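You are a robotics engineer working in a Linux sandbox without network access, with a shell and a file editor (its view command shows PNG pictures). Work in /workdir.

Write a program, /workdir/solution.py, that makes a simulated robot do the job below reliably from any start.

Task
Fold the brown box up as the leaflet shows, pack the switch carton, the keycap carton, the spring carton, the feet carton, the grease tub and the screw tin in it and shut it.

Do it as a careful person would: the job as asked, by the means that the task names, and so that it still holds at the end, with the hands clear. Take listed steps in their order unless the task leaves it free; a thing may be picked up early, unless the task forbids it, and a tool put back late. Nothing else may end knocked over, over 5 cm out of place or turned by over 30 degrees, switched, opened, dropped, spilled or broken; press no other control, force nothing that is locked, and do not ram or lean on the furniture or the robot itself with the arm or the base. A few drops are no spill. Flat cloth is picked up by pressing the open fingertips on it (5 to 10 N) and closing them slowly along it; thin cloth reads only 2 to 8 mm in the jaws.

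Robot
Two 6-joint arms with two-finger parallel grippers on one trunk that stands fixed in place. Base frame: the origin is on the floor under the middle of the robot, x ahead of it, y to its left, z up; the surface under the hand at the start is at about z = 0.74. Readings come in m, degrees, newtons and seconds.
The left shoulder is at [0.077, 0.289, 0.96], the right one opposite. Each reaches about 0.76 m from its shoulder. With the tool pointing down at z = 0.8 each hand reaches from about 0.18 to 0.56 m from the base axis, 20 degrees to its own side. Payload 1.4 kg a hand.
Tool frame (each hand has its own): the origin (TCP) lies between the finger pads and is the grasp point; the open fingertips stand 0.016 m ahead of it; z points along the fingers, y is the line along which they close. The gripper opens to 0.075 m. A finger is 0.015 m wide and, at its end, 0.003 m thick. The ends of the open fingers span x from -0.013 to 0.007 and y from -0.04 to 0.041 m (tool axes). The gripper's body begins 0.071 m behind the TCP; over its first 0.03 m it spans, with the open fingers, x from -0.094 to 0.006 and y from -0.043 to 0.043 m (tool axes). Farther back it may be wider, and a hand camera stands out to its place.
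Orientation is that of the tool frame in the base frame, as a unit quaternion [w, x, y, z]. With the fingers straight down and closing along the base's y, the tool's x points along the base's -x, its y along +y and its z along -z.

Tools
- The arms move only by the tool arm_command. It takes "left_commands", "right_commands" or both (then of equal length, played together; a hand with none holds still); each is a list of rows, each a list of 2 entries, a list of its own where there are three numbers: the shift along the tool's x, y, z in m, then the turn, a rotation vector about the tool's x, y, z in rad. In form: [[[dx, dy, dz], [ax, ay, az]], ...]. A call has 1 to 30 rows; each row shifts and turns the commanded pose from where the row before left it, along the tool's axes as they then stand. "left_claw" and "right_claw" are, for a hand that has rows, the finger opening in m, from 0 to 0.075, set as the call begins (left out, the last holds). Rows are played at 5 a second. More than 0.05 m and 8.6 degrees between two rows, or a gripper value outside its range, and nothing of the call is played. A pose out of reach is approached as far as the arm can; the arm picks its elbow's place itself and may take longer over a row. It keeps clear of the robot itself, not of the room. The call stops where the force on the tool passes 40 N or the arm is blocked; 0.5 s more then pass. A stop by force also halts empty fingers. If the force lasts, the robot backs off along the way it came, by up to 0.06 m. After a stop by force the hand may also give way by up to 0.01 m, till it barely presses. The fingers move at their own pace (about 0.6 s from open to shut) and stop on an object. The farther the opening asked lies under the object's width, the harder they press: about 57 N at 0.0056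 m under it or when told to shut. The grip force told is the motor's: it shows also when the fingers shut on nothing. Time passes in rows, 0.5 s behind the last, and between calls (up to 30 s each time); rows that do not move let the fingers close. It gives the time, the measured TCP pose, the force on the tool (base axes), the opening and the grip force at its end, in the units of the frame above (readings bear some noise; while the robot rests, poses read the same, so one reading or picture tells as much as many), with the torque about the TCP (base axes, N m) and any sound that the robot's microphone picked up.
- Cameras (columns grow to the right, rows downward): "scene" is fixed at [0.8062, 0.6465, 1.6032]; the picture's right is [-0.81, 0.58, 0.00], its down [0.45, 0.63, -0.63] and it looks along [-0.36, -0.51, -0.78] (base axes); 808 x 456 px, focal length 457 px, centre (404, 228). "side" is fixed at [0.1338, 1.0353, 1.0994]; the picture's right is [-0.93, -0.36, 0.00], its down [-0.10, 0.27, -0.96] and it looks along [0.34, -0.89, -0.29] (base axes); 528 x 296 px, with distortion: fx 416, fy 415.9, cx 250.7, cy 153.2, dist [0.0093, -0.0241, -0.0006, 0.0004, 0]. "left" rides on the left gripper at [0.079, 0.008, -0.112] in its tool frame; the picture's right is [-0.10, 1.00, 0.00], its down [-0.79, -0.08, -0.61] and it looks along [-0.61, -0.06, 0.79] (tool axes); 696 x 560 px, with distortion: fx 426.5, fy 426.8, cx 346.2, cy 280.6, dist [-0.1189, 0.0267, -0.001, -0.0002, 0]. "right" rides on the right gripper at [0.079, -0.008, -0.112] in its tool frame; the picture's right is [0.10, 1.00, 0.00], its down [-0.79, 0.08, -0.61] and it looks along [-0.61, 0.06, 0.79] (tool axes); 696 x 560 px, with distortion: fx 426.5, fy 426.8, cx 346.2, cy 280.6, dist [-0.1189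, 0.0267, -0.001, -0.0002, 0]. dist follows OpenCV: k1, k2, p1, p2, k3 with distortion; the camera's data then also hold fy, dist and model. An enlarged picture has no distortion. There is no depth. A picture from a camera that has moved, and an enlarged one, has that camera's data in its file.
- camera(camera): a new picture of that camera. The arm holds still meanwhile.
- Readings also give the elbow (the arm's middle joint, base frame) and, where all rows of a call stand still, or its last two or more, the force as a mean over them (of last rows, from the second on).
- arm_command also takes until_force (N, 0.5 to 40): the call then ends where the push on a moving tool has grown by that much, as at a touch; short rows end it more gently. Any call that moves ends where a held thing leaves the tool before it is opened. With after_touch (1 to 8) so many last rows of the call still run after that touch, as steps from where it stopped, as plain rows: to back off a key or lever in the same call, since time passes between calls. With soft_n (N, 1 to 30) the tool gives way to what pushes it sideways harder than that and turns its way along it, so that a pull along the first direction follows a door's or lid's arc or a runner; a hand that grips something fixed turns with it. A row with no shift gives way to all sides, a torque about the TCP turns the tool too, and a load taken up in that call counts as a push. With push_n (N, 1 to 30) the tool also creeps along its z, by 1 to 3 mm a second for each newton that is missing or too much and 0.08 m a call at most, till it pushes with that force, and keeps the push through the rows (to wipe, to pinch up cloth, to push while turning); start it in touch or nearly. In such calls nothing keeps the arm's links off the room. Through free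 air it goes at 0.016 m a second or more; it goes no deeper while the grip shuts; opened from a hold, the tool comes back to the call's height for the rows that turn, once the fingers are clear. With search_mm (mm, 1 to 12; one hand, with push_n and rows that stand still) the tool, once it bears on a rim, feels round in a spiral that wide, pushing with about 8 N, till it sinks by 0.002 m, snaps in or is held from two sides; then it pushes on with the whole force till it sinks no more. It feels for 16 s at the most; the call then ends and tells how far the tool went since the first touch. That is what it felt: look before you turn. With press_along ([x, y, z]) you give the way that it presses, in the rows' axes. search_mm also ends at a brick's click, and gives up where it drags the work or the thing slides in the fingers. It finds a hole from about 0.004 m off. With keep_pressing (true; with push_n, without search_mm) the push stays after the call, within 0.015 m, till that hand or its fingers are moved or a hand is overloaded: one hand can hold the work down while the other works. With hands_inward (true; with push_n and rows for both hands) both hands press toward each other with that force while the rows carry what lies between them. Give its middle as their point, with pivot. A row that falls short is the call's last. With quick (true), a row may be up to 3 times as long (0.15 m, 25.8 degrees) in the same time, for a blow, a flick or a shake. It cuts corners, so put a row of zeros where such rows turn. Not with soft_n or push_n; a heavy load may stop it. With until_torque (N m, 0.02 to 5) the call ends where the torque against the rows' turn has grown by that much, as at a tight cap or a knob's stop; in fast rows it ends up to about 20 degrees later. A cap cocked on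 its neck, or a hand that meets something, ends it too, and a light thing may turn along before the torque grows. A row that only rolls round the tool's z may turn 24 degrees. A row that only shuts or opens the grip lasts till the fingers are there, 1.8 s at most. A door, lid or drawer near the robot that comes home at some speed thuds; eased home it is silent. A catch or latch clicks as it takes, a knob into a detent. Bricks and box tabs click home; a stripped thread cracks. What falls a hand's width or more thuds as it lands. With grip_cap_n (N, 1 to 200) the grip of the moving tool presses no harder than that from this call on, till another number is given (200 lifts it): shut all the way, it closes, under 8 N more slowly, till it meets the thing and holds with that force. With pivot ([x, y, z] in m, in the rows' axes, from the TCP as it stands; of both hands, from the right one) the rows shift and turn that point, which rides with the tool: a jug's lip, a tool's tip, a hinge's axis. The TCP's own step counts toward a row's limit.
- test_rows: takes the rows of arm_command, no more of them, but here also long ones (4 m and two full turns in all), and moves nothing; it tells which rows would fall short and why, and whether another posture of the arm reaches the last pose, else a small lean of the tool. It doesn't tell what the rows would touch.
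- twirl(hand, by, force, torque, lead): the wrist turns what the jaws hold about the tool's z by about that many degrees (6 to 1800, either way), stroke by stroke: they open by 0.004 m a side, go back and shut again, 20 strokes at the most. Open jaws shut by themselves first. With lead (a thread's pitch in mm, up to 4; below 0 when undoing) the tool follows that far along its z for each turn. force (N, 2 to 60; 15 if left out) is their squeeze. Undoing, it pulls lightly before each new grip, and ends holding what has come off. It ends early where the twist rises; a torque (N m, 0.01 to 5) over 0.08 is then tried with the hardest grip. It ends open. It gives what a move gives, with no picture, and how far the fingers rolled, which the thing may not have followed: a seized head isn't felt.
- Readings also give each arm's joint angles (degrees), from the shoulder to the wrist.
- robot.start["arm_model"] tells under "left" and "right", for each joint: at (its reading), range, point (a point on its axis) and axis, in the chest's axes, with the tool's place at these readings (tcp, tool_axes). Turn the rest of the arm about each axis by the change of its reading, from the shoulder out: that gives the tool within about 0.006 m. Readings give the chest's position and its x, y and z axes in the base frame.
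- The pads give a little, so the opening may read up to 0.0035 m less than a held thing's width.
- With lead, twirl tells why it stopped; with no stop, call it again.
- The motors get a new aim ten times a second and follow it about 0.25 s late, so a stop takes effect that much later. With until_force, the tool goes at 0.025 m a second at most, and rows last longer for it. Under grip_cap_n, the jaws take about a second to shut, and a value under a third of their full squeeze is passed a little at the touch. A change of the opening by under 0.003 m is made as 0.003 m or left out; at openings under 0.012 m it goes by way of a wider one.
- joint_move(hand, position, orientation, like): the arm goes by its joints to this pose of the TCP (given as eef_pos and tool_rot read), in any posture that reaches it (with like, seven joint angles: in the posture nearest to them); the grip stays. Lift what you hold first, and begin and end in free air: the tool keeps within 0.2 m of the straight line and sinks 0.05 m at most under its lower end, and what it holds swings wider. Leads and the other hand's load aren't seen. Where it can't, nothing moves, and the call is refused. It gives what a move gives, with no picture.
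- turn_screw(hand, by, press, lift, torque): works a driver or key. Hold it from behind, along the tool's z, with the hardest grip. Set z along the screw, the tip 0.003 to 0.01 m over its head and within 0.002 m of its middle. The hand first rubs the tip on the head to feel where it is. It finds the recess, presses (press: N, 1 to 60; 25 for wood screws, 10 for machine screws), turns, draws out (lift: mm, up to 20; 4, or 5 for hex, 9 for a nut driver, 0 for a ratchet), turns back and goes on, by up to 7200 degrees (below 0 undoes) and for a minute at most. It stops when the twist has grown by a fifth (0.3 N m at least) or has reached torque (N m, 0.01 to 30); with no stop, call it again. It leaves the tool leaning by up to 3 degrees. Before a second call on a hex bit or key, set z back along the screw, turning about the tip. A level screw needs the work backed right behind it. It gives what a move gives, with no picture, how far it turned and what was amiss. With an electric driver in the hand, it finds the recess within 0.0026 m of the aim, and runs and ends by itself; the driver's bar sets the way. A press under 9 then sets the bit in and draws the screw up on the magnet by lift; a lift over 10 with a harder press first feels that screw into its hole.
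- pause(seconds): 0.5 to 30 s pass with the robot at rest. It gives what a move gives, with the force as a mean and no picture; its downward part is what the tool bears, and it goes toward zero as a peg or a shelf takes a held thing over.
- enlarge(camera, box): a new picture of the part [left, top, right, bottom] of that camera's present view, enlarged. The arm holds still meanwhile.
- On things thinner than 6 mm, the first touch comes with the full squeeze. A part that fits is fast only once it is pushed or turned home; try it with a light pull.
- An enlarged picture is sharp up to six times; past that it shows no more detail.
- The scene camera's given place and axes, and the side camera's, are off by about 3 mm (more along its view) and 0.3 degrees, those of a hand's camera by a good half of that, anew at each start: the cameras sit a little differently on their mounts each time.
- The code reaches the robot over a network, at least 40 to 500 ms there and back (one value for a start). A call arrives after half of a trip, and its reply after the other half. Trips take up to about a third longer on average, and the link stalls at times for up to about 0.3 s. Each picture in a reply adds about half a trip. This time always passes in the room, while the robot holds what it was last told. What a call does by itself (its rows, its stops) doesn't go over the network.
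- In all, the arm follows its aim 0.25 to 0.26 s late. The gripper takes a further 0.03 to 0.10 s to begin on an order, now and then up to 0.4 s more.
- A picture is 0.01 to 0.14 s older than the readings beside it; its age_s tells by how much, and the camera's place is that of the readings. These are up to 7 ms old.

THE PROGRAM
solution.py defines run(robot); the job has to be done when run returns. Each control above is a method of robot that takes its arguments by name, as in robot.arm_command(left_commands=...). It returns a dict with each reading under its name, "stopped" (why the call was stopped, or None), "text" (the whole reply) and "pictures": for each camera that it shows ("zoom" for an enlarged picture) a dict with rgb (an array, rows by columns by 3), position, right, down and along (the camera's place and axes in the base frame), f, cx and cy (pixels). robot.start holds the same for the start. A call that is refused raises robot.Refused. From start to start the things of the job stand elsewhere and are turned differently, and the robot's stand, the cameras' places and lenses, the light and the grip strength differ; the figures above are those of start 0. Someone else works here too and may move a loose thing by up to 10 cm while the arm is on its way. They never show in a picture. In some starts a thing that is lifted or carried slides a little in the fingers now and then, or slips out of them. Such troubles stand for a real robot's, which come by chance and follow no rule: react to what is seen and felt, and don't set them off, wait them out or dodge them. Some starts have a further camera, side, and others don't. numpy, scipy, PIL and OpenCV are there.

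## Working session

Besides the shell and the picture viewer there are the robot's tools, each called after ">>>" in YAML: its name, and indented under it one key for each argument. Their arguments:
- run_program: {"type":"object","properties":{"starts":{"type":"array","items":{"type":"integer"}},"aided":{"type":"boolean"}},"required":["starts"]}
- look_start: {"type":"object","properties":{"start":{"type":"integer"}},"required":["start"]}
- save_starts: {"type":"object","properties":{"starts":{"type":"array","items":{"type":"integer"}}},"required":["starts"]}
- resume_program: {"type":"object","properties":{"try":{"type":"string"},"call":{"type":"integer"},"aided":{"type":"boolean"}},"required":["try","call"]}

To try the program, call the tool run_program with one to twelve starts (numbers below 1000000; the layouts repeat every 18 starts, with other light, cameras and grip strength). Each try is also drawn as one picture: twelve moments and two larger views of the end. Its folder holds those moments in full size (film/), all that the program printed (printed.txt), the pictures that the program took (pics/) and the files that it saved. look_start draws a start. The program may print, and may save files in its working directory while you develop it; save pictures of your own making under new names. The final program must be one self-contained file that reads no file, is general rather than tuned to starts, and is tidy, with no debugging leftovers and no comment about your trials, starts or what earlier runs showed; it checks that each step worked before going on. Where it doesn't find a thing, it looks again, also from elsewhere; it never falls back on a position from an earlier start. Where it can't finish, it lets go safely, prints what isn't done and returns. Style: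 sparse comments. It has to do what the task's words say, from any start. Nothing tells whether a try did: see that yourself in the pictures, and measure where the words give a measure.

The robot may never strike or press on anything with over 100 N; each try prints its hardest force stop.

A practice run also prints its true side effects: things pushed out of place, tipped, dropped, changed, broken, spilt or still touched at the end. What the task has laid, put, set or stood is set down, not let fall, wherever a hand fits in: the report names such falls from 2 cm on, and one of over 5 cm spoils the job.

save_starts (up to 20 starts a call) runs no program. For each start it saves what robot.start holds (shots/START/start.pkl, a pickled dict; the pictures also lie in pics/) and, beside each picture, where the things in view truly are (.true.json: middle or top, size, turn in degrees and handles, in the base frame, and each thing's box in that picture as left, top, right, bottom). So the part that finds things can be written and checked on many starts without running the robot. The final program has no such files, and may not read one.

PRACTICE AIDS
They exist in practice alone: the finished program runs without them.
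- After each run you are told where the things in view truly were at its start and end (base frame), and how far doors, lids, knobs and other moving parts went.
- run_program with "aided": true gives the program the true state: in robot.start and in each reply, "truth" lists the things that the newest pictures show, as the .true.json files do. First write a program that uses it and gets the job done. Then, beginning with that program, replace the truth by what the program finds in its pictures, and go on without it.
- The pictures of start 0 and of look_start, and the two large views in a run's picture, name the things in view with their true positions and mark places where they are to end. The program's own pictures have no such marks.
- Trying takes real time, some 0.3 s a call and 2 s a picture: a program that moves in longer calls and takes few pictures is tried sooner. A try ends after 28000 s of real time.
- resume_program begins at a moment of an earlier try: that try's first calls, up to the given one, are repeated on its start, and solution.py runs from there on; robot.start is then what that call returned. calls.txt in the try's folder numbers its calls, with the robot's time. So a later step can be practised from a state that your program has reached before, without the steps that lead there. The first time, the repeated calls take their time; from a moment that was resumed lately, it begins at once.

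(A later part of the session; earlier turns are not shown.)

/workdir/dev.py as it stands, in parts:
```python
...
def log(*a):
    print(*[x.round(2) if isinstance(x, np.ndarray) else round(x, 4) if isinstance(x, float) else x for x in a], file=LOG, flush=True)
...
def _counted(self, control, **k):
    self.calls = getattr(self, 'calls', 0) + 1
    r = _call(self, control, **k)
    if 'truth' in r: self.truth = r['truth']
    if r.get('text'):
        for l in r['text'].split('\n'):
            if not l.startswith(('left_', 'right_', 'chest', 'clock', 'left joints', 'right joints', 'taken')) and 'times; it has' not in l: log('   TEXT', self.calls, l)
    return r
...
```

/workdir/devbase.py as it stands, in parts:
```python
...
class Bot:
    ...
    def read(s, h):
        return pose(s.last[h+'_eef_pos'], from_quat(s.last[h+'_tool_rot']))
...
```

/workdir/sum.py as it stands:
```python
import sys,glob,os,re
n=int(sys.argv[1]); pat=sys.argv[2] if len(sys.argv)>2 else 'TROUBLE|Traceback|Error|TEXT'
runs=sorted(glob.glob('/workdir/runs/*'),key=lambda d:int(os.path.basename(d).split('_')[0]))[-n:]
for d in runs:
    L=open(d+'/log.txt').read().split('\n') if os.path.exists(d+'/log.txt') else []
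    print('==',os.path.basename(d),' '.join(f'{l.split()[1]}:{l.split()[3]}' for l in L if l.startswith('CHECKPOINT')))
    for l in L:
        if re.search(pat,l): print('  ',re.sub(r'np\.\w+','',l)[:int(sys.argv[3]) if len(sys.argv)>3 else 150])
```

>>> run_program:
  starts: [0,9]
  aided: true

```text
start 0: the program ran to its end; ended at 1205 s after 793 calls; force stops 1, the hardest at 40 N; side effects: none; picture: runs/051_start0/film.png
truly, at the start (base frame, m): brown box middle [0.454, 0.197, 0.741], turned -13.0 degrees; switch carton middle [0.376, -0.094, 0.762], turned -89.0 degrees; brown box inside top [0.455, 0.199, 0.743], turned -13.0 degrees; keycap carton middle [0.473, -0.173, 0.763], turned -89.0 degrees; spring carton middle [0.566, -0.091, 0.761], turned -89.0 degrees; feet carton middle [0.378, -0.174, 0.761], turned -89.0 degrees; grease tub middle [0.471, -0.093, 0.762], turned -89.0 degrees; screw tin middle [0.568, -0.171, 0.761], turned -89.0 degrees; brown box left front ear middle [0.306, 0.12, 0.741], turned to -0.0 degrees (shut 90.0, open 0.0); brown box front wall middle [0.431, 0.091, 0.741], turned to -0.0 degrees (shut 90.0, open 0.0); brown box wall top middle [0.424, 0.062, 0.741], turned to -0.0 degrees (shut 90.0, open 0.0); brown box left side middle [0.329, 0.225, 0.741], turned to 0.0 degrees (shut 90.0, open 0.0); brown box inner wall middle [0.418, 0.034, 0.741], turned to -0.0 degrees (shut 90.0, open 0.0); spare parts board middle [0.472, -0.133, 0.746], turned -89.0 degrees; brown box left back ear middle [0.353, 0.33, 0.741], turned to 0.0 degrees (shut 90.0, open 0.0); brown box right front ear middle [0.556, 0.064, 0.741], turned to -0.0 degrees (shut 90.0, open 0.0)
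truly, at the end (base frame, m): brown box middle [0.354, 0.197, 0.741], turned 17.0 degrees; switch carton middle [0.376, -0.094, 0.762], turned -89.0 degrees; brown box inside top [0.354, 0.198, 0.743], turned 17.0 degrees; keycap carton middle [0.473, -0.173, 0.763], turned -89.0 degrees; spring carton middle [0.566, -0.091, 0.761], turned -89.0 degrees; feet carton middle [0.378, -0.174, 0.761], turned -89.0 degrees; grease tub middle [0.471, -0.093, 0.762], turned -89.0 degrees; screw tin middle [0.568, -0.171, 0.761], turned -89.0 degrees; brown box left lid wing middle [0.178, 0.366, 0.742], turned to 0.1 degrees (shut 90.0, open 0.0); brown box lid flap middle [0.261, 0.492, 0.742], turned to 0.0 degrees (shut 90.0, open 0.0); spare parts board middle [0.472, -0.133, 0.746], turned -89.0 degrees; brown box lid middle [0.291, 0.398, 0.742], turned to -0.1 degrees (shut 90.0, open 0.0); brown box left front ear middle [0.282, 0.062, 0.768], turned to -11.7 degrees (shut 90.0, open 0.0); brown box left back ear middle [0.218, 0.266, 0.768], turned to -11.9 degrees (shut 90.0, open 0.0); brown box inner wall middle [0.405, 0.037, 0.742], turned to -0.0 degrees (shut 90.0, open 0.0); brown box wall top middle [0.396, 0.065, 0.742], turned to -0.0 degrees (shut 90.0, open 0.0)
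truly, parts that move: brown box left front ear turns from 90 (shut) to 0 (open) degrees: -0 at the start, -25.7 to -0 on the way, -11.7 at the end; brown box front wall turns from 90 (shut) to 0 (open) degrees: -0 at the start, -0 to 0.6 on the way, 0 at the end; brown box wall top turns from 90 (shut) to 0 (open) degrees: -0 at the start, -0.1 to -0 on the way, -0 at the end; brown box left side turns from 90 (shut) to 0 (open) degrees: 0 at the start, 0 to 146.9 on the way, 87.7 at the end; brown box inner wall turns from 90 (shut) to 0 (open) degrees: -0 at the start, -0.1 to -0 on the way, -0 at the end; brown box left back ear turns from 90 (shut) to 0 (open) degrees: 0 at the start, -26 to 0.2 on the way, -11.9 at the end; brown box right front ear turns from 90 (shut) to 0 (open) degrees: -0 at the start, -0 to 0.5 on the way, 0.3 at the end; brown box left lid wing turns from 90 (shut) to 0 (open) degrees: 0 at the start, 0 to 0.2 on the way, 0.1 at the end
Trouble raising the sides: a move was stopped: stopped in row 2 (left hand): the force on the tool passed its limit at 40 N (the readings are from after the stop); the commanded pose is now the measured one.
Trouble raising the sides: the box doesn't look as expected.
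Trouble raising the sides: a move was stopped: out of reach.
Trouble raising the sides: the far side won't stay up.
Trouble raising the sides: the far side won't stay up.
Not done: raising the sides, folding the ears in, making the front wall, raising the lid, folding the wings, folding the tuck, packing the switch carton, packing the keycap carton, packing the spring carton, packing the feet carton, packing the grease tub, packing the screw tin, shutting the box.

start 9: the program ran to its end; ended at 945 s after 629 calls; force stops 1, the hardest at 40 N; side effects: none; picture: runs/051_start9/film.png
truly, at the start (base frame, m): brown box middle [0.442, 0.219, 0.741], turned 29.0 degrees; switch carton middle [0.405, -0.07, 0.762], turned -97.0 degrees; brown box inside top [0.441, 0.22, 0.743], turned 29.0 degrees; keycap carton middle [0.49, -0.16, 0.763], turned -97.0 degrees; spring carton middle [0.594, -0.091, 0.761], turned -97.0 degrees; feet carton middle [0.396, -0.149, 0.761], turned -97.0 degrees; grease tub middle [0.499, -0.081, 0.762], turned -97.0 degrees; screw tin middle [0.584, -0.171, 0.761], turned -97.0 degrees; brown box left side middle [0.331, 0.156, 0.741], turned to 0.0 degrees (shut 90.0, open 0.0); brown box left front ear middle [0.384, 0.062, 0.741], turned to -0.0 degrees (shut 90.0, open 0.0); brown box left back ear middle [0.278, 0.249, 0.741], turned to 0.0 degrees (shut 90.0, open 0.0); brown box front wall middle [0.495, 0.125, 0.741], turned to -0.0 degrees (shut 90.0, open 0.0); brown box back wall middle [0.389, 0.313, 0.741], turned to -0.0 degrees (shut 90.0, open 0.0); brown box wall top middle [0.51, 0.099, 0.741], turned to -0.0 degrees (shut 90.0, open 0.0); brown box inner wall middle [0.525, 0.073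, 0.741], turned to -0.0 degrees (shut 90.0, open 0.0); brown box left lid wing middle [0.234, 0.348, 0.741], turned to 0.0 degrees (shut 90.0, open 0.0)
truly, at the end (base frame, m): brown box middle [0.394, 0.215, 0.742], turned -8.0 degrees; switch carton middle [0.405, -0.07, 0.762], turned -97.0 degrees; brown box inside top [0.394, 0.217, 0.743], turned -8.0 degrees; keycap carton middle [0.49, -0.16, 0.763], turned -97.0 degrees; spring carton middle [0.594, -0.091, 0.761], turned -97.0 degrees; feet carton middle [0.396, -0.149, 0.761], turned -97.0 degrees; grease tub middle [0.499, -0.081, 0.762], turned -97.0 degrees; screw tin middle [0.584, -0.171, 0.761], turned -97.0 degrees; brown box left back ear middle [0.295, 0.337, 0.765], turned to -7.3 degrees (shut 90.0, open 0.0); brown box left lid wing middle [0.306, 0.444, 0.742], turned to 0.0 degrees (shut 90.0, open 0.0); brown box lid middle [0.422, 0.425, 0.741], turned to 0.1 degrees (shut 90.0, open 0.0); brown box left side middle [0.284, 0.23, 0.767], turned to 69.3 degrees (shut 90.0, open 0.0); brown box back wall middle [0.408, 0.323, 0.742], turned to -0.2 degrees (shut 90.0, open 0.0); brown box lid flap middle [0.435, 0.523, 0.742], turned to 0.0 degrees (shut 90.0, open 0.0); spare parts board middle [0.495, -0.12, 0.746], turned -97.0 degrees; brown box right back ear middle [0.517, 0.307, 0.768], turned to -14.5 degrees (shut 90.0, open 0.0)
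truly, parts that move: brown box left side turns from 90 (shut) to 0 (open) degrees: 0 at the start, 0 to 144.3 on the way, 69.3 at the end; brown box left front ear turns from 90 (shut) to 0 (open) degrees: -0 at the start, -18.6 to -0 on the way, -7.1 at the end; brown box left back ear turns from 90 (shut) to 0 (open) degrees: 0 at the start, -18.9 to 0 on the way, -7.3 at the end; brown box front wall turns from 90 (shut) to 0 (open) degrees: -0 at the start, -0 to 0.5 on the way, 0.1 at the end; brown box back wall turns from 90 (shut) to 0 (open) degrees: -0 at the start, -0.5 to 0.1 on the way, -0.2 at the end; brown box wall top turns from 90 (shut) to 0 (open) degrees: -0 at the start, -0.1 to -0 on the way, -0 at the end; brown box inner wall turns from 90 (shut) to 0 (open) degrees: -0 at the start, -0 to -0 on the way, -0 at the end; brown box left lid wing turns from 90 (shut) to 0 (open) degrees: 0 at the start, 0 to 0 on the way, 0 at the end
Trouble raising the sides: the left hand can't reach [0.367 0.16  0.765].
Trouble raising the sides: the far side won't stay up.
Trouble raising the sides: a move was stopped: stopped in row 8 (left hand): the force on the tool passed its limit at 40 N (the readings are from after the stop); the commanded pose is now the measured one.
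Trouble folding the ears in: the left hand has no hold on the near panel.
Trouble folding the ears in: no hand gets at the near front ear panel.
Trouble folding the ears in: no hand gets at the near front ear panel.
Trouble folding the ears in: no hand gets at the near front ear panel.
Trouble folding the ears in: no hand gets at the near front ear panel.
Not done: folding the ears in, making the front wall, raising the lid, folding the wings, folding the tuck, packing the switch carton, packing the keycap carton, packing the spring carton, packing the feet carton, packing the grease tub, packing the screw tin, shutting the box.
```

```bash
cd /workdir; python3 sum.py 2; cat dry18.txt | grep -v "^The\|^Trouble"
```

```text
== 051_start0 0:33
      TEXT 41 stops so far: 1, the hardest at 40 N
      TEXT 41 stopped in row 2 (left hand): the force on the tool passed its limit at 40 N (the readings are from after the stop); the commanded pose is 
   TROUBLE raising the sides a move was stopped: stopped in row 2 (left hand): the force on the tool passed its limit at 40 N (the readings are from afte
      TEXT 43 stops so far: 1, the hardest at 40 N
      TEXT 44 stops so far: 1, the hardest at 40 N
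      TEXT 45 stops so far: 1, the hardest at 40 N
      TEXT 46 stops so far: 1, the hardest at 40 N
      TEXT 47 stops so far: 1, the hardest at 40 N
      TEXT 48 stops so far: 1, the hardest at 40 N
      TEXT 49 stops so far: 1, the hardest at 40 N
      TEXT 50 stops so far: 1, the hardest at 40 N
      TEXT 52 stops so far: 1, the hardest at 40 N
      TEXT 55 stops so far: 1, the hardest at 40 N
      TEXT 56 stops so far: 1, the hardest at 40 N
      TEXT 57 stops so far: 1, the hardest at 40 N
      TEXT 58 stops so far: 1, the hardest at 40 N
      TEXT 59 stops so far: 1, the hardest at 40 N
      TEXT 60 stops so far: 1, the hardest at 40 N
      TEXT 61 stops so far: 1, the hardest at 40 N
      TEXT 62 stops so far: 1, the hardest at 40 N
      TEXT 63 stops so far: 1, the hardest at 40 N
      TEXT 64 stops so far: 1, the hardest at 40 N
      TEXT 65 stops so far: 1, the hardest at 40 N
      TEXT 66 stops so far: 1, the hardest at 40 N
      TEXT 67 stops so far: 1, the hardest at 40 N
      TEXT 68 stops so far: 1, the hardest at 40 N
      TEXT 69 stops so far: 1, the hardest at 40 N
      TEXT 70 stops so far: 1, the hardest at 40 N
      TEXT 71 stops so far: 1, the hardest at 40 N
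      TEXT 72 stops so far: 1, the hardest at 40 N
      TEXT 75 stops so far: 1, the hardest at 40 N
      TEXT 78 stops so far: 1, the hardest at 40 N
      TEXT 79 stops so far: 1, the hardest at 40 N
      TEXT 80 stops so far: 1, the hardest at 40 N
      TEXT 81 stops so far: 1, the hardest at 40 N
      TEXT 82 stops so far: 1, the hardest at 40 N
      TEXT 83 stops so far: 1, the hardest at 40 N
      TEXT 84 stops so far: 1, the hardest at 40 N
      TEXT 85 stops so far: 1, the hardest at 40 N
      TEXT 86 stops so far: 1, the hardest at 40 N
      TEXT 87 stops so far: 1, the hardest at 40 N
      TEXT 88 stops so far: 1, the hardest at 40 N
      TEXT 89 stops so far: 1, the hardest at 40 N
      TEXT 90 stops so far: 1, the hardest at 40 N
      TEXT 91 stops so far: 1, the hardest at 40 N
      TEXT 92 stops so far: 1, the hardest at 40 N
      TEXT 93 stops so far: 1, the hardest at 40 N
      TEXT 94 stops so far: 1, the hardest at 40 N
      TEXT 95 stops so far: 1, the hardest at 40 N
      TEXT 96 stops so far: 1, the hardest at 40 N
      TEXT 99 stops so far: 1, the hardest at 40 N
      TEXT 102 stops so far: 1, the hardest at 40 N
      TEXT 103 stops so far: 1, the hardest at 40 N
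      TEXT 104 stops so far: 1, the hardest at 40 N
      TEXT 105 stops so far: 1, the hardest at 40 N
      TEXT 106 stops so far: 1, the hardest at 40 N
      TEXT 107 stops so far: 1, the hardest at 40 N
      TEXT 108 stops so far: 1, the hardest at 40 N
      TEXT 109 stops so far: 1, the hardest at 40 N
      TEXT 112 stops so far: 1, the hardest at 40 N
      TEXT 115 stops so far: 1, the hardest at 40 N
      TEXT 116 stops so far: 1, the hardest at 40 N
      TEXT 117 stops so far: 1, the hardest at 40 N
      TEXT 118 stops so far: 1, the hardest at 40 N
      TEXT 119 stops so far: 1, the hardest at 40 N
      TEXT 120 stops so far: 1, the hardest at 40 N
      TEXT 121 stops so far: 1, the hardest at 40 N
      TEXT 122 stops so far: 1, the hardest at 40 N
      TEXT 123 stops so far: 1, the hardest at 40 N
      TEXT 124 stops so far: 1, the hardest at 40 N
      TEXT 125 stops so far: 1, the hardest at 40 N
      TEXT 126 stops so far: 1, the hardest at 40 N
      TEXT 127 stops so far: 1, the hardest at 40 N
      TEXT 128 stops so far: 1, the hardest at 40 N
      TEXT 129 stops so far: 1, the hardest at 40 N
      TEXT 130 stops so far: 1, the hardest at 40 N
      TEXT 131 stops so far: 1, the hardest at 40 N
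      TEXT 132 stops so far: 1, the hardest at 40 N
      TEXT 133 stops so far: 1, the hardest at 40 N
      TEXT 136 stops so far: 1, the hardest at 40 N
      TEXT 139 stops so far: 1, the hardest at 40 N
      TEXT 140 stops so far: 1, the hardest at 40 N
      TEXT 141 stops so far: 1, the hardest at 40 N
      TEXT 142 stops so far: 1, the hardest at 40 N
      TEXT 143 stops so far: 1, the hardest at 40 N
      TEXT 144 stops so far: 1, the hardest at 40 N
      TEXT 145 stops so far: 1, the hardest at 40 N
      TEXT 146 stops so far: 1, the hardest at 40 N
      TEXT 147 stops so far: 1, the hardest at 40 N
      TEXT 148 stops so far: 1, the hardest at 40 N
      TEXT 149 stops so far: 1, the hardest at 40 N
      TEXT 150 stops so far: 1, the hardest at 40 N
      TEXT 151 stops so far: 1, the hardest at 40 N
      TEXT 152 stops so far: 1, the hardest at 40 N
      TEXT 153 stops so far: 1, the hardest at 40 N
      TEXT 154 stops so far: 1, the hardest at 40 N
      TEXT 155 stops so far: 1, the hardest at 40 N
      TEXT 156 stops so far: 1, the hardest at 40 N
      TEXT 159 stops so far: 1, the hardest at 40 N
      TEXT 162 stops so far: 1, the hardest at 40 N
      TEXT 163 stops so far: 1, the hardest at 40 N
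      TEXT 164 stops so far: 1, the hardest at 40 N
      TEXT 165 stops so far: 1, the hardest at 40 N
      TEXT 166 stops so far: 1, the hardest at 40 N
      TEXT 167 stops so far: 1, the hardest at 40 N
      TEXT 168 stops so far: 1, the hardest at 40 N
      TEXT 169 stops so far: 1, the hardest at 40 N
      TEXT 170 stops so far: 1, the hardest at 40 N
      TEXT 171 stops so far: 1, the hardest at 40 N
      TEXT 172 stops so far: 1, the hardest at 40 N
      TEXT 173 stops so far: 1, the hardest at 40 N
      TEXT 176 stops so far: 1, the hardest at 40 N
      TEXT 179 stops so far: 1, the hardest at 40 N
      TEXT 180 stops so far: 1, the hardest at 40 N
      TEXT 181 stops so far: 1, the hardest at 40 N
      TEXT 182 stops so far: 1, the hardest at 40 N
      TEXT 183 stops so far: 1, the hardest at 40 N
      TEXT 184 stops so far: 1, the hardest at 40 N
      TEXT 185 stops so far: 1, the hardest at 40 N
      TEXT 186 stops so far: 1, the hardest at 40 N
      TEXT 187 stops so far: 1, the hardest at 40 N
      TEXT 188 stops so far: 1, the hardest at 40 N
      TEXT 191 stops so far: 1, the hardest at 40 N
      TEXT 194 stops so far: 1, the hardest at 40 N
      TEXT 195 stops so far: 1, the hardest at 40 N
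      TEXT 196 stops so far: 1, the hardest at 40 N
      TEXT 197 stops so far: 1, the hardest at 40 N
      TEXT 198 stops so far: 1, the hardest at 40 N
      TEXT 199 stops so far: 1, the hardest at 40 N
      TEXT 200 stops so far: 1, the hardest at 40 N
      TEXT 201 stops so far: 1, the hardest at 40 N
      TEXT 202 stops so far: 1, the hardest at 40 N
      TEXT 203 stops so far: 1, the hardest at 40 N
      TEXT 204 stops so far: 1, the hardest at 40 N
      TEXT 205 stops so far: 1, the hardest at 40 N
      TEXT 208 stops so far: 1, the hardest at 40 N
      TEXT 211 stops so far: 1, the hardest at 40 N
      TEXT 212 stops so far: 1, the hardest at 40 N
      TEXT 213 stops so far: 1, the hardest at 40 N
      TEXT 214 stops so far: 1, the hardest at 40 N
      TEXT 215 stops so far: 1, the hardest at 40 N
   TROUBLE raising the sides the box doesn't look as expected
      TEXT 218 stops so far: 1, the hardest at 40 N
      TEXT 219 stops so far: 1, the hardest at 40 N
      TEXT 220 stops so far: 1, the hardest at 40 N
      TEXT 221 stops so far: 1, the hardest at 40 N
      TEXT 222 stops so far: 1, the hardest at 40 N
      TEXT 223 stops so far: 1, the hardest at 40 N
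      TEXT 224 stops so far: 1, the hardest at 40 N
      TEXT 225 stops so far: 1, the hardest at 40 N
      TEXT 226 stops so far: 1, the hardest at 40 N
      TEXT 228 stops so far: 1, the hardest at 40 N
      TEXT 229 stops so far: 1, the hardest at 40 N
      TEXT 232 stops so far: 1, the hardest at 40 N
      TEXT 233 stops so far: 1, the hardest at 40 N
      TEXT 234 stops so far: 1, the hardest at 40 N
      TEXT 235 stops so far: 1, the hardest at 40 N
      TEXT 236 stops so far: 1, the hardest at 40 N
      TEXT 237 stops so far: 1, the hardest at 40 N
      TEXT 238 stops so far: 1, the hardest at 40 N
      TEXT 239 stops so far: 1, the hardest at 40 N
      TEXT 240 stops so far: 1, the hardest at 40 N
      TEXT 241 stops so far: 1, the hardest at 40 N
      TEXT 242 stops so far: 1, the hardest at 40 N
      TEXT 243 stops so far: 1, the hardest at 40 N
      TEXT 244 stops so far: 1, the hardest at 40 N
      TEXT 245 stops so far: 1, the hardest at 40 N
      TEXT 246 stops so far: 1, the hardest at 40 N
      TEXT 249 stops so far: 1, the hardest at 40 N
      TEXT 252 stops so far: 1, the hardest at 40 N
      TEXT 253 stops so far: 1, the hardest at 40 N
      TEXT 254 stops so far: 1, the hardest at 40 N
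      TEXT 255 stops so far: 1, the hardest at 40 N
      TEXT 256 stops so far: 1, the hardest at 40 N
      TEXT 257 left hand out of reach, approached as far as the arm can: row 1 (row 1: the arm can't take that pose from this posture; short by 0.0 m and
      TEXT 257 stops so far: 1, the hardest at 40 N
   TROUBLE raising the sides a move was stopped: out of reach
      TEXT 259 stops so far: 1, the hardest at 40 N
      TEXT 260 stops so far: 1, the hardest at 40 N
      TEXT 261 stops so far: 1, the hardest at 40 N
      TEXT 262 stops so far: 1, the hardest at 40 N
      TEXT 263 stops so far: 1, the hardest at 40 N
      TEXT 264 stops so far: 1, the hardest at 40 N
      TEXT 265 stops so far: 1, the hardest at 40 N
      TEXT 266 stops so far: 1, the hardest at 40 N
      TEXT 268 stops so far: 1, the hardest at 40 N
      TEXT 271 stops so far: 1, the hardest at 40 N
      TEXT 272 stops so far: 1, the hardest at 40 N
      TEXT 273 stops so far: 1, the hardest at 40 N
      TEXT 274 stops so far: 1, the hardest at 40 N
      TEXT 275 stops so far: 1, the hardest at 40 N
      TEXT 277 stops so far: 1, the hardest at 40 N
      TEXT 279 stops so far: 1, the hardest at 40 N
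      TEXT 280 stops so far: 1, the hardest at 40 N
      TEXT 281 stops so far: 1, the hardest at 40 N
      TEXT 282 stops so far: 1, the hardest at 40 N
      TEXT 283 stops so far: 1, the hardest at 40 N
      TEXT 286 stops so far: 1, the hardest at 40 N
      TEXT 289 stops so far: 1, the hardest at 40 N
      TEXT 290 stops so far: 1, the hardest at 40 N
      TEXT 291 stops so far: 1, the hardest at 40 N
      TEXT 292 stops so far: 1, the hardest at 40 N
      TEXT 293 stops so far: 1, the hardest at 40 N
      TEXT 294 stops so far: 1, the hardest at 40 N
      TEXT 295 stops so far: 1, the hardest at 40 N
      TEXT 296 stops so far: 1, the hardest at 40 N
      TEXT 297 stops so far: 1, the hardest at 40 N
      TEXT 298 stops so far: 1, the hardest at 40 N
      TEXT 299 stops so far: 1, the hardest at 40 N
      TEXT 300 stops so far: 1, the hardest at 40 N
      TEXT 301 stops so far: 1, the hardest at 40 N
      TEXT 304 stops so far: 1, the hardest at 40 N
      TEXT 307 stops so far: 1, the hardest at 40 N
      TEXT 308 stops so far: 1, the hardest at 40 N
      TEXT 309 stops so far: 1, the hardest at 40 N
      TEXT 310 stops so far: 1, the hardest at 40 N
      TEXT 311 stops so far: 1, the hardest at 40 N
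      TEXT 312 stops so far: 1, the hardest at 40 N
      TEXT 313 stops so far: 1, the hardest at 40 N
      TEXT 314 stops so far: 1, the hardest at 40 N
      TEXT 315 stops so far: 1, the hardest at 40 N
      TEXT 316 stops so far: 1, the hardest at 40 N
      TEXT 317 stops so far: 1, the hardest at 40 N
      TEXT 318 stops so far: 1, the hardest at 40 N
      TEXT 319 stops so far: 1, the hardest at 40 N
      TEXT 320 stops so far: 1, the hardest at 40 N
      TEXT 321 stops so far: 1, the hardest at 40 N
      TEXT 324 stops so far: 1, the hardest at 40 N
      TEXT 327 stops so far: 1, the hardest at 40 N
      TEXT 328 stops so far: 1, the hardest at 40 N
      TEXT 329 stops so far: 1, the hardest at 40 N
      TEXT 330 stops so far: 1, the hardest at 40 N
      TEXT 331 stops so far: 1, the hardest at 40 N
      TEXT 332 stops so far: 1, the hardest at 40 N
      TEXT 333 stops so far: 1, the hardest at 40 N
      TEXT 334 stops so far: 1, the hardest at 40 N
      TEXT 335 stops so far: 1, the hardest at 40 N
      TEXT 336 stops so far: 1, the hardest at 40 N
      TEXT 337 stops so far: 1, the hardest at 40 N
      TEXT 338 stops so far: 1, the hardest at 40 N
      TEXT 339 stops so far: 1, the hardest at 40 N
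      TEXT 340 stops so far: 1, the hardest at 40 N
      TEXT 341 stops so far: 1, the hardest at 40 N
      TEXT 344 stops so far: 1, the hardest at 40 N
      TEXT 347 stops so far: 1, the hardest at 40 N
      TEXT 348 stops so far: 1, the hardest at 40 N
      TEXT 349 stops so far: 1, the hardest at 40 N
      TEXT 350 stops so far: 1, the hardest at 40 N
      TEXT 351 stops so far: 1, the hardest at 40 N
      TEXT 352 stops so far: 1, the hardest at 40 N
      TEXT 353 stops so far: 1, the hardest at 40 N
      TEXT 354 stops so far: 1, the hardest at 40 N
      TEXT 355 stops so far: 1, the hardest at 40 N
      TEXT 356 stops so far: 1, the hardest at 40 N
      TEXT 357 stops so far: 1, the hardest at 40 N
      TEXT 358 stops so far: 1, the hardest at 40 N
      TEXT 359 stops so far: 1, the hardest at 40 N
      TEXT 360 stops so far: 1, the hardest at 40 N
      TEXT 361 stops so far: 1, the hardest at 40 N
      TEXT 364 stops so far: 1, the hardest at 40 N
      TEXT 367 stops so far: 1, the hardest at 40 N
      TEXT 368 stops so far: 1, the hardest at 40 N
      TEXT 369 stops so far: 1, the hardest at 40 N
      TEXT 370 stops so far: 1, the hardest at 40 N
      TEXT 371 stops so far: 1, the hardest at 40 N
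      TEXT 372 stops so far: 1, the hardest at 40 N
      TEXT 373 stops so far: 1, the hardest at 40 N
      TEXT 374 stops so far: 1, the hardest at 40 N
      TEXT 375 stops so far: 1, the hardest at 40 N
      TEXT 376 stops so far: 1, the hardest at 40 N
      TEXT 377 stops so far: 1, the hardest at 40 N
      TEXT 378 stops so far: 1, the hardest at 40 N
      TEXT 379 stops so far: 1, the hardest at 40 N
      TEXT 380 stops so far: 1, the hardest at 40 N
      TEXT 381 stops so far: 1, the hardest at 40 N
      TEXT 384 stops so far: 1, the hardest at 40 N
      TEXT 387 stops so far: 1, the hardest at 40 N
      TEXT 388 stops so far: 1, the hardest at 40 N
      TEXT 389 stops so far: 1, the hardest at 40 N
      TEXT 390 stops so far: 1, the hardest at 40 N
      TEXT 391 stops so far: 1, the hardest at 40 N
      TEXT 392 stops so far: 1, the hardest at 40 N
      TEXT 393 stops so far: 1, the hardest at 40 N
< truncated lines 286-428 >
...o far: 1, the hardest at 40 N
      TEXT 579 stops so far: 1, the hardest at 40 N
      TEXT 580 stops so far: 1, the hardest at 40 N
      TEXT 581 stops so far: 1, the hardest at 40 N
      TEXT 582 stops so far: 1, the hardest at 40 N
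      TEXT 583 stops so far: 1, the hardest at 40 N
      TEXT 584 stops so far: 1, the hardest at 40 N
      TEXT 585 stops so far: 1, the hardest at 40 N
      TEXT 586 stops so far: 1, the hardest at 40 N
      TEXT 587 stops so far: 1, the hardest at 40 N
      TEXT 588 stops so far: 1, the hardest at 40 N
      TEXT 589 stops so far: 1, the hardest at 40 N
      TEXT 592 stops so far: 1, the hardest at 40 N
      TEXT 595 stops so far: 1, the hardest at 40 N
      TEXT 596 stops so far: 1, the hardest at 40 N
      TEXT 597 stops so far: 1, the hardest at 40 N
      TEXT 598 stops so far: 1, the hardest at 40 N
      TEXT 599 stops so far: 1, the hardest at 40 N
      TEXT 600 stops so far: 1, the hardest at 40 N
      TEXT 601 stops so far: 1, the hardest at 40 N
      TEXT 602 stops so far: 1, the hardest at 40 N
      TEXT 603 stops so far: 1, the hardest at 40 N
      TEXT 604 stops so far: 1, the hardest at 40 N
      TEXT 605 stops so far: 1, the hardest at 40 N
      TEXT 606 stops so far: 1, the hardest at 40 N
      TEXT 607 stops so far: 1, the hardest at 40 N
      TEXT 608 stops so far: 1, the hardest at 40 N
      TEXT 609 stops so far: 1, the hardest at 40 N
      TEXT 612 stops so far: 1, the hardest at 40 N
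      TEXT 615 stops so far: 1, the hardest at 40 N
      TEXT 616 stops so far: 1, the hardest at 40 N
      TEXT 617 stops so far: 1, the hardest at 40 N
      TEXT 618 stops so far: 1, the hardest at 40 N
      TEXT 619 stops so far: 1, the hardest at 40 N
      TEXT 620 stops so far: 1, the hardest at 40 N
      TEXT 621 stops so far: 1, the hardest at 40 N
      TEXT 622 stops so far: 1, the hardest at 40 N
      TEXT 623 stops so far: 1, the hardest at 40 N
      TEXT 624 stops so far: 1, the hardest at 40 N
      TEXT 625 stops so far: 1, the hardest at 40 N
      TEXT 626 stops so far: 1, the hardest at 40 N
      TEXT 627 stops so far: 1, the hardest at 40 N
      TEXT 628 stops so far: 1, the hardest at 40 N
      TEXT 631 stops so far: 1, the hardest at 40 N
      TEXT 634 stops so far: 1, the hardest at 40 N
      TEXT 635 stops so far: 1, the hardest at 40 N
      TEXT 636 stops so far: 1, the hardest at 40 N
      TEXT 637 stops so far: 1, the hardest at 40 N
      TEXT 638 stops so far: 1, the hardest at 40 N
      TEXT 639 stops so far: 1, the hardest at 40 N
      TEXT 640 stops so far: 1, the hardest at 40 N
      TEXT 641 stops so far: 1, the hardest at 40 N
      TEXT 642 stops so far: 1, the hardest at 40 N
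      TEXT 643 stops so far: 1, the hardest at 40 N
      TEXT 644 stops so far: 1, the hardest at 40 N
      TEXT 645 stops so far: 1, the hardest at 40 N
      TEXT 646 stops so far: 1, the hardest at 40 N
      TEXT 649 stops so far: 1, the hardest at 40 N
      TEXT 652 stops so far: 1, the hardest at 40 N
      TEXT 653 stops so far: 1, the hardest at 40 N
      TEXT 654 stops so far: 1, the hardest at 40 N
      TEXT 655 stops so far: 1, the hardest at 40 N
      TEXT 656 stops so far: 1, the hardest at 40 N
      TEXT 657 stops so far: 1, the hardest at 40 N
      TEXT 658 stops so far: 1, the hardest at 40 N
      TEXT 659 stops so far: 1, the hardest at 40 N
      TEXT 660 stops so far: 1, the hardest at 40 N
      TEXT 661 stops so far: 1, the hardest at 40 N
      TEXT 662 stops so far: 1, the hardest at 40 N
      TEXT 663 stops so far: 1, the hardest at 40 N
      TEXT 664 stops so far: 1, the hardest at 40 N
      TEXT 665 stops so far: 1, the hardest at 40 N
      TEXT 668 stops so far: 1, the hardest at 40 N
      TEXT 671 stops so far: 1, the hardest at 40 N
      TEXT 672 stops so far: 1, the hardest at 40 N
      TEXT 673 stops so far: 1, the hardest at 40 N
      TEXT 674 stops so far: 1, the hardest at 40 N
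      TEXT 675 stops so far: 1, the hardest at 40 N
      TEXT 676 stops so far: 1, the hardest at 40 N
      TEXT 677 stops so far: 1, the hardest at 40 N
      TEXT 678 stops so far: 1, the hardest at 40 N
      TEXT 679 stops so far: 1, the hardest at 40 N
      TEXT 680 stops so far: 1, the hardest at 40 N
      TEXT 681 stops so far: 1, the hardest at 40 N
      TEXT 682 stops so far: 1, the hardest at 40 N
      TEXT 683 stops so far: 1, the hardest at 40 N
      TEXT 684 stops so far: 1, the hardest at 40 N
      TEXT 687 stops so far: 1, the hardest at 40 N
      TEXT 690 stops so far: 1, the hardest at 40 N
      TEXT 691 stops so far: 1, the hardest at 40 N
      TEXT 692 stops so far: 1, the hardest at 40 N
      TEXT 693 stops so far: 1, the hardest at 40 N
      TEXT 694 stops so far: 1, the hardest at 40 N
      TEXT 695 stops so far: 1, the hardest at 40 N
      TEXT 696 stops so far: 1, the hardest at 40 N
      TEXT 697 stops so far: 1, the hardest at 40 N
      TEXT 698 stops so far: 1, the hardest at 40 N
      TEXT 699 stops so far: 1, the hardest at 40 N
      TEXT 700 stops so far: 1, the hardest at 40 N
      TEXT 701 stops so far: 1, the hardest at 40 N
      TEXT 704 stops so far: 1, the hardest at 40 N
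      TEXT 707 stops so far: 1, the hardest at 40 N
      TEXT 708 stops so far: 1, the hardest at 40 N
      TEXT 709 stops so far: 1, the hardest at 40 N
      TEXT 710 stops so far: 1, the hardest at 40 N
      TEXT 711 stops so far: 1, the hardest at 40 N
      TEXT 712 stops so far: 1, the hardest at 40 N
      TEXT 713 stops so far: 1, the hardest at 40 N
      TEXT 714 stops so far: 1, the hardest at 40 N
      TEXT 715 stops so far: 1, the hardest at 40 N
      TEXT 716 stops so far: 1, the hardest at 40 N
      TEXT 717 stops so far: 1, the hardest at 40 N
      TEXT 718 stops so far: 1, the hardest at 40 N
      TEXT 719 stops so far: 1, the hardest at 40 N
      TEXT 720 stops so far: 1, the hardest at 40 N
      TEXT 723 stops so far: 1, the hardest at 40 N
      TEXT 726 stops so far: 1, the hardest at 40 N
      TEXT 727 stops so far: 1, the hardest at 40 N
      TEXT 728 stops so far: 1, the hardest at 40 N
      TEXT 729 stops so far: 1, the hardest at 40 N
      TEXT 730 stops so far: 1, the hardest at 40 N
      TEXT 731 stops so far: 1, the hardest at 40 N
      TEXT 732 stops so far: 1, the hardest at 40 N
      TEXT 733 stops so far: 1, the hardest at 40 N
      TEXT 734 stops so far: 1, the hardest at 40 N
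      TEXT 735 stops so far: 1, the hardest at 40 N
      TEXT 736 stops so far: 1, the hardest at 40 N
      TEXT 737 stops so far: 1, the hardest at 40 N
      TEXT 738 stops so far: 1, the hardest at 40 N
      TEXT 739 stops so far: 1, the hardest at 40 N
      TEXT 742 stops so far: 1, the hardest at 40 N
      TEXT 745 stops so far: 1, the hardest at 40 N
      TEXT 746 stops so far: 1, the hardest at 40 N
      TEXT 747 stops so far: 1, the hardest at 40 N
      TEXT 748 stops so far: 1, the hardest at 40 N
      TEXT 749 stops so far: 1, the hardest at 40 N
      TEXT 750 stops so far: 1, the hardest at 40 N
      TEXT 751 stops so far: 1, the hardest at 40 N
      TEXT 752 stops so far: 1, the hardest at 40 N
      TEXT 753 stops so far: 1, the hardest at 40 N
      TEXT 754 stops so far: 1, the hardest at 40 N
      TEXT 755 stops so far: 1, the hardest at 40 N
      TEXT 756 stops so far: 1, the hardest at 40 N
      TEXT 757 stops so far: 1, the hardest at 40 N
      TEXT 758 stops so far: 1, the hardest at 40 N
      TEXT 761 stops so far: 1, the hardest at 40 N
      TEXT 764 stops so far: 1, the hardest at 40 N
      TEXT 765 stops so far: 1, the hardest at 40 N
      TEXT 766 stops so far: 1, the hardest at 40 N
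      TEXT 767 stops so far: 1, the hardest at 40 N
      TEXT 768 stops so far: 1, the hardest at 40 N
      TEXT 769 stops so far: 1, the hardest at 40 N
      TEXT 770 stops so far: 1, the hardest at 40 N
      TEXT 771 stops so far: 1, the hardest at 40 N
      TEXT 772 stops so far: 1, the hardest at 40 N
      TEXT 773 stops so far: 1, the hardest at 40 N
      TEXT 774 stops so far: 1, the hardest at 40 N
      TEXT 775 stops so far: 1, the hardest at 40 N
      TEXT 776 stops so far: 1, the hardest at 40 N
      TEXT 777 stops so far: 1, the hardest at 40 N
      TEXT 778 stops so far: 1, the hardest at 40 N
      TEXT 779 stops so far: 1, the hardest at 40 N
      TEXT 780 stops so far: 1, the hardest at 40 N
   TROUBLE raising the sides the far side won't stay up
      TEXT 784 stops so far: 1, the hardest at 40 N
      TEXT 785 stops so far: 1, the hardest at 40 N
      TEXT 786 stops so far: 1, the hardest at 40 N
      TEXT 787 stops so far: 1, the hardest at 40 N
      TEXT 788 stops so far: 1, the hardest at 40 N
      TEXT 789 stops so far: 1, the hardest at 40 N
      TEXT 790 stops so far: 1, the hardest at 40 N
      TEXT 791 stops so far: 1, the hardest at 40 N
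      TEXT 792 stops so far: 1, the hardest at 40 N
== 051_start9 0:35 1:561
   TROUBLE raising the sides the left hand can't reach [0.367 0.16  0.765]
   TROUBLE raising the sides the far side won't stay up
      TEXT 506 stops so far: 1, the hardest at 40 N
      TEXT 506 stopped in row 8 (left hand): the force on the tool passed its limit at 40 N (the readings are from after the stop); the commanded pose is
   TROUBLE raising the sides a move was stopped: stopped in row 8 (left hand): the force on the tool passed its limit at 40 N (the readings are from afte
      TEXT 508 stops so far: 1, the hardest at 40 N
      TEXT 509 stops so far: 1, the hardest at 40 N
      TEXT 510 stops so far: 1, the hardest at 40 N
      TEXT 511 stops so far: 1, the hardest at 40 N
      TEXT 512 stops so far: 1, the hardest at 40 N
      TEXT 513 stops so far: 1, the hardest at 40 N
      TEXT 514 stops so far: 1, the hardest at 40 N
      TEXT 515 stops so far: 1, the hardest at 40 N
      TEXT 517 stops so far: 1, the hardest at 40 N
      TEXT 520 stops so far: 1, the hardest at 40 N
      TEXT 521 stops so far: 1, the hardest at 40 N
      TEXT 522 stops so far: 1, the hardest at 40 N
      TEXT 523 stops so far: 1, the hardest at 40 N
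      TEXT 524 stops so far: 1, the hardest at 40 N
      TEXT 525 stops so far: 1, the hardest at 40 N
      TEXT 526 stops so far: 1, the hardest at 40 N
      TEXT 527 stops so far: 1, the hardest at 40 N
      TEXT 528 stops so far: 1, the hardest at 40 N
      TEXT 529 stops so far: 1, the hardest at 40 N
      TEXT 530 stops so far: 1, the hardest at 40 N
      TEXT 531 stops so far: 1, the hardest at 40 N
      TEXT 532 stops so far: 1, the hardest at 40 N
      TEXT 533 stops so far: 1, the hardest at 40 N
      TEXT 534 stops so far: 1, the hardest at 40 N
      TEXT 535 stops so far: 1, the hardest at 40 N
      TEXT 536 stops so far: 1, the hardest at 40 N
      TEXT 537 stops so far: 1, the hardest at 40 N
      TEXT 538 stops so far: 1, the hardest at 40 N
      TEXT 539 stops so far: 1, the hardest at 40 N
      TEXT 540 stops so far: 1, the hardest at 40 N
      TEXT 541 stops so far: 1, the hardest at 40 N
      TEXT 544 stops so far: 1, the hardest at 40 N
      TEXT 547 stops so far: 1, the hardest at 40 N
      TEXT 548 stops so far: 1, the hardest at 40 N
      TEXT 549 stops so far: 1, the hardest at 40 N
      TEXT 550 stops so far: 1, the hardest at 40 N
      TEXT 551 stops so far: 1, the hardest at 40 N
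      TEXT 553 stops so far: 1, the hardest at 40 N
      TEXT 555 stops so far: 1, the hardest at 40 N
      TEXT 556 stops so far: 1, the hardest at 40 N
      TEXT 557 stops so far: 1, the hardest at 40 N
      TEXT 558 stops so far: 1, the hardest at 40 N
      TEXT 559 stops so far: 1, the hardest at 40 N
      TEXT 562 stops so far: 1, the hardest at 40 N
      TEXT 563 stops so far: 1, the hardest at 40 N
      TEXT 566 stops so far: 1, the hardest at 40 N
      TEXT 567 stops so far: 1, the hardest at 40 N
   TROUBLE folding the ears in the left hand has no hold on the near panel
      TEXT 569 stops so far: 1, the hardest at 40 N
      TEXT 570 stops so far: 1, the hardest at 40 N
      TEXT 571 stops so far: 1, the hardest at 40 N
      TEXT 572 stops so far: 1, the hardest at 40 N
      TEXT 573 stops so far: 1, the hardest at 40 N
      TEXT 574 stops so far: 1, the hardest at 40 N
      TEXT 575 stops so far: 1, the hardest at 40 N
      TEXT 576 stops so far: 1, the hardest at 40 N
      TEXT 578 stops so far: 1, the hardest at 40 N
      TEXT 581 stops so far: 1, the hardest at 40 N
      TEXT 582 stops so far: 1, the hardest at 40 N
      TEXT 583 stops so far: 1, the hardest at 40 N
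      TEXT 584 stops so far: 1, the hardest at 40 N
      TEXT 585 stops so far: 1, the hardest at 40 N
      TEXT 586 stops so far: 1, the hardest at 40 N
      TEXT 589 stops so far: 1, the hardest at 40 N
      TEXT 590 stops so far: 1, the hardest at 40 N
   TROUBLE folding the ears in no hand gets at the near front ear panel
      TEXT 592 stops so far: 1, the hardest at 40 N
      TEXT 593 stops so far: 1, the hardest at 40 N
      TEXT 594 stops so far: 1, the hardest at 40 N
      TEXT 595 stops so far: 1, the hardest at 40 N
      TEXT 596 stops so far: 1, the hardest at 40 N
      TEXT 597 stops so far: 1, the hardest at 40 N
      TEXT 598 stops so far: 1, the hardest at 40 N
      TEXT 600 stops so far: 1, the hardest at 40 N
   TROUBLE folding the ears in no hand gets at the near front ear panel
      TEXT 602 stops so far: 1, the hardest at 40 N
      TEXT 603 stops so far: 1, the hardest at 40 N
      TEXT 604 stops so far: 1, the hardest at 40 N
      TEXT 605 stops so far: 1, the hardest at 40 N
      TEXT 606 stops so far: 1, the hardest at 40 N
      TEXT 607 stops so far: 1, the hardest at 40 N
      TEXT 608 stops so far: 1, the hardest at 40 N
      TEXT 610 stops so far: 1, the hardest at 40 N
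   TROUBLE folding the ears in no hand gets at the near front ear panel
      TEXT 612 stops so far: 1, the hardest at 40 N
      TEXT 613 stops so far: 1, the hardest at 40 N
      TEXT 614 stops so far: 1, the hardest at 40 N
      TEXT 615 stops so far: 1, the hardest at 40 N
      TEXT 616 stops so far: 1, the hardest at 40 N
      TEXT 617 stops so far: 1, the hardest at 40 N
      TEXT 618 stops so far: 1, the hardest at 40 N
      TEXT 620 stops so far: 1, the hardest at 40 N
   TROUBLE folding the ears in no hand gets at the near front ear panel
      TEXT 622 stops so far: 1, the hardest at 40 N
      TEXT 623 stops so far: 1, the hardest at 40 N
      TEXT 624 stops so far: 1, the hardest at 40 N
      TEXT 625 stops so far: 1, the hardest at 40 N
      TEXT 626 stops so far: 1, the hardest at 40 N
      TEXT 627 stops so far: 1, the hardest at 40 N
      TEXT 628 stops so far: 1, the hardest at 40 N
18 ok 42
19 ok 38
20 ok 37
21 ok 36
22 ok 38
23 ok 40
24 ok 51
25 ok 39
26 ok 40
27 ok 38
28 ok 39
29 ok 41
30 ok 42
31 ok 42
32 ok 47
33 ok 46
34 ok 44
35 ok 38
```

```bash
cd /workdir && sed -i "s/'right joints', 'taken'))/'right joints', 'taken', 'stops so far'))/" dev.py && python3 - <<'E'
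s=open('sum.py').read()
s=s.replace("    for l in L:\n        if re.search(pat,l): print(","    for l in [l for l in L if re.search(pat,l) and 'stops so far' not in l][:25]:\n        print(")
open('sum.py','w').write(s)
E
cat > lg.sh <<'E'
#!/bin/bash
# lg.sh RUN from to [cols]
grep -v "stops so far" /workdir/runs/$1/log.txt | sed -n "$2,$3p" | sed 's/np.float64//g; s/np.int64//g' | cut -c1-${4:-130}
E
chmod +x lg.sh; ./lg.sh 051_start0 14 66 120
```

```text
right view 0.84 232.0
blank 0.9395 [346.67 369.  ] [(0.455), (0.2), (-12.718)]
calibration [-2.2   1.72  4.49 -1.92 -0.04  0.3   0.75 -0.24  0.05  1.7  -0.85  1.15 -1.07 -0.01  1.37] px [1.06 1.56 2.
scene 0.8079
CHECKPOINT 0 call 33
choose the near panel's edge left (0, 0, 1, 22) -16.3 of 60
look 36 0.81/278 0.90/86 [0.5 1.  1. ] err -9.7 11.7 1.7 near=-1/0
      in [-4.2 -0.1] out [61.7 -1.6] open 66.0 grip 0.1 F [-1.6  1.  16.3]
   TEXT 41 stopped in row 2 (left hand): the force on the tool passed its limit at 40 N (the readings are from after the
TROUBLE raising the sides a move was stopped: stopped in row 2 (left hand): the force on the tool passed its limit at 40
[0] trouble | x 0.4563 y 0.1964 yaw -12.2 z 0.741 tilt 0 near=1
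     left tip [-125.2   -0.1    2.3] lag [0. 0. 0.] push [0. 0. 0.] F [-0.6  0.5 -0.1] open 55.4 grip 0.1
     right tip [ -63.8 -437.7  187.1] lag [-1.7 -0.5 -0.5] push [0. 0. 0.] F [-0.2 -1.5  0.9] open 74.9 grip 0.0
look 51 0.83/328  err -9.8 11.9 1.6 near=1/1 far=1/?
choose the near panel's edge left (0, 0, 1, 22) -16.3 of 60
look 54 0.79/278 0.86/86 [0.6 1.2 0.7] err -9.8 11.7 1.6 near=1/1
      in [-5.4 -0.3] out [60.6 -1.9] open 66.0 grip 0.2 F [-0.4  0.6 14.7]
      in [-0.8 -0.3] out [55.6 -1.1] open 56.4 grip 8.6 F [-1.5  1.8 17.3]
      in [-3.2  0.9] out [51.1 14.2] open 55.9 grip 4.9 F [-2.1  1.9 13.1]
look 74 0.85/259 0.87/83 [ 1.  -0.6  0.4] err -9.5 11.9 1.6 near=5/5
choose the near panel's edge left (0, 0, 1, 22) -16.3 of 60
look 77 0.77/278 0.92/87 [-0.3 -0.4  0.8] err -9.6 11.8 1.6 near=5/5
      in [-2.8 -0.6] out [62.7 -1.8] open 65.5 grip 0.2 F [-2.5  0.8 15.7]
      in [-2.  -0.1] out [57.3 -0.7] open 59.3 grip 4.8 F [-0.3  0.8 15.5]
      in [-4.8  0.9] out [52.6 14.5] open 59.0 grip 2.7 F [-0.9  0.6 13.2]
look 98 0.79/260 0.86/84 [-0.2 -0.4 -0.1] err -9.6 11.6 1.6 near=7/6
choose the near panel's edge left (0, 0, 1, 35) -21.5 of 239
look 101 0.78/272 0.83/88 [ 0.2 -0.6  0.9] err -9.7 11.6 1.6 near=6/6
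      in [-3.4 -0.3] out [62.6 -0.5] open 66.0 grip 0.1 F [ 0.1 -0.8 16.8]
      in [-0.6  0. ] out [55.6  0.3] open 56.2 grip 6.5 F [-0.6  0.7 14.4]
look 111 0.78/253 0.94/81 [ 1.3 -0.7 -0.1] err -10.0 11.7 1.9 near=6/6
choose the near panel's edge left (0, 0, 1, 22) -16.3 of 60
look 114 0.78/278 0.83/88 [ 0.1 -0.4  0.7] err -10.0 11.7 1.8 near=5/6
      in [-5.2  0.2] out [59.7 -1.8] open 65.0 grip 0.0 F [ 2.3 -0.4 13.3]
      in [ 0.3 -0.4] out [55.6 -1.8] open 55.4 grip 7.5 F [-0.6  0.3 16.7]
      in [-2.3  0.8] out [51.2 14. ] open 55.1 grip 5.0 F [-1.9  0.6 13. ]
look 135 0.78/259 0.86/90 [ 0.7 -0.5  0.5] err -9.8 11.8 1.8 near=7/6
choose the near panel's edge left (0, 0, 1, 22) -16.3 of 60
look 138 0.79/276 0.86/90 [ 0.2 -0.2  0.7] err -9.8 11.8 1.8 near=6/6
      in [-6.   0.4] out [59.4 -1.9] open 65.5 grip 0.1 F [ 3.5 -1.3 14.8]
      in [ 1.1 -0.2] out [56.5 -1.4] open 55.4 grip 7.3 F [-1.1  0.6 16.3]
      in [-1.9  0.9] out [51.3 14.4] open 54.9 grip 3.2 F [-2.   1.4 13. ]
      in [-2.5  1.5] out [47.8 22.8] open 54.6 grip 2.3 F [-1.1  0.4 12.8]
look 158 0.72/260 0.80/98 [ 1.1 -0.5  0.3] err -9.4 11.7 1.7 near=13/12
choose the near panel's edge left (0, 0, 1, 35) -21.5 of 241
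look 161 0.75/272 0.89/96 [ 0.2 -0.3  0.7] err -9.5 11.7 1.7 near=13/12
      in [-3.4 -0.4] out [61.3 -0.7] open 64.7 grip 0.3 F [-0.9 -0.6 13.7]
      in [-3.  0.] out [55.8  0. ] open 58.8 grip 6.1 F [-0.7  0.3 15.3]
      in [-1.   2.5] out [38.6 30.7] open 48.6 grip 7.8 F [-1.3  1.6 12.2]
look 175 0.78/253 0.85/91 [ 1.6 -0.7  0.2] err -9.9 12.1 1.8 near=23/22
choose the near panel's edge left (0, 0, 1, 35) -21.5 of 239
look 178 0.79/271 0.85/106 [ 0.5 -0.5  0.8] err -9.8 12.0 1.8 near=23/22
      in [-4.6 -0.3] out [57.  -0.7] open 61.6 grip 0.0 F [ 0.6  0.  16.1]
```

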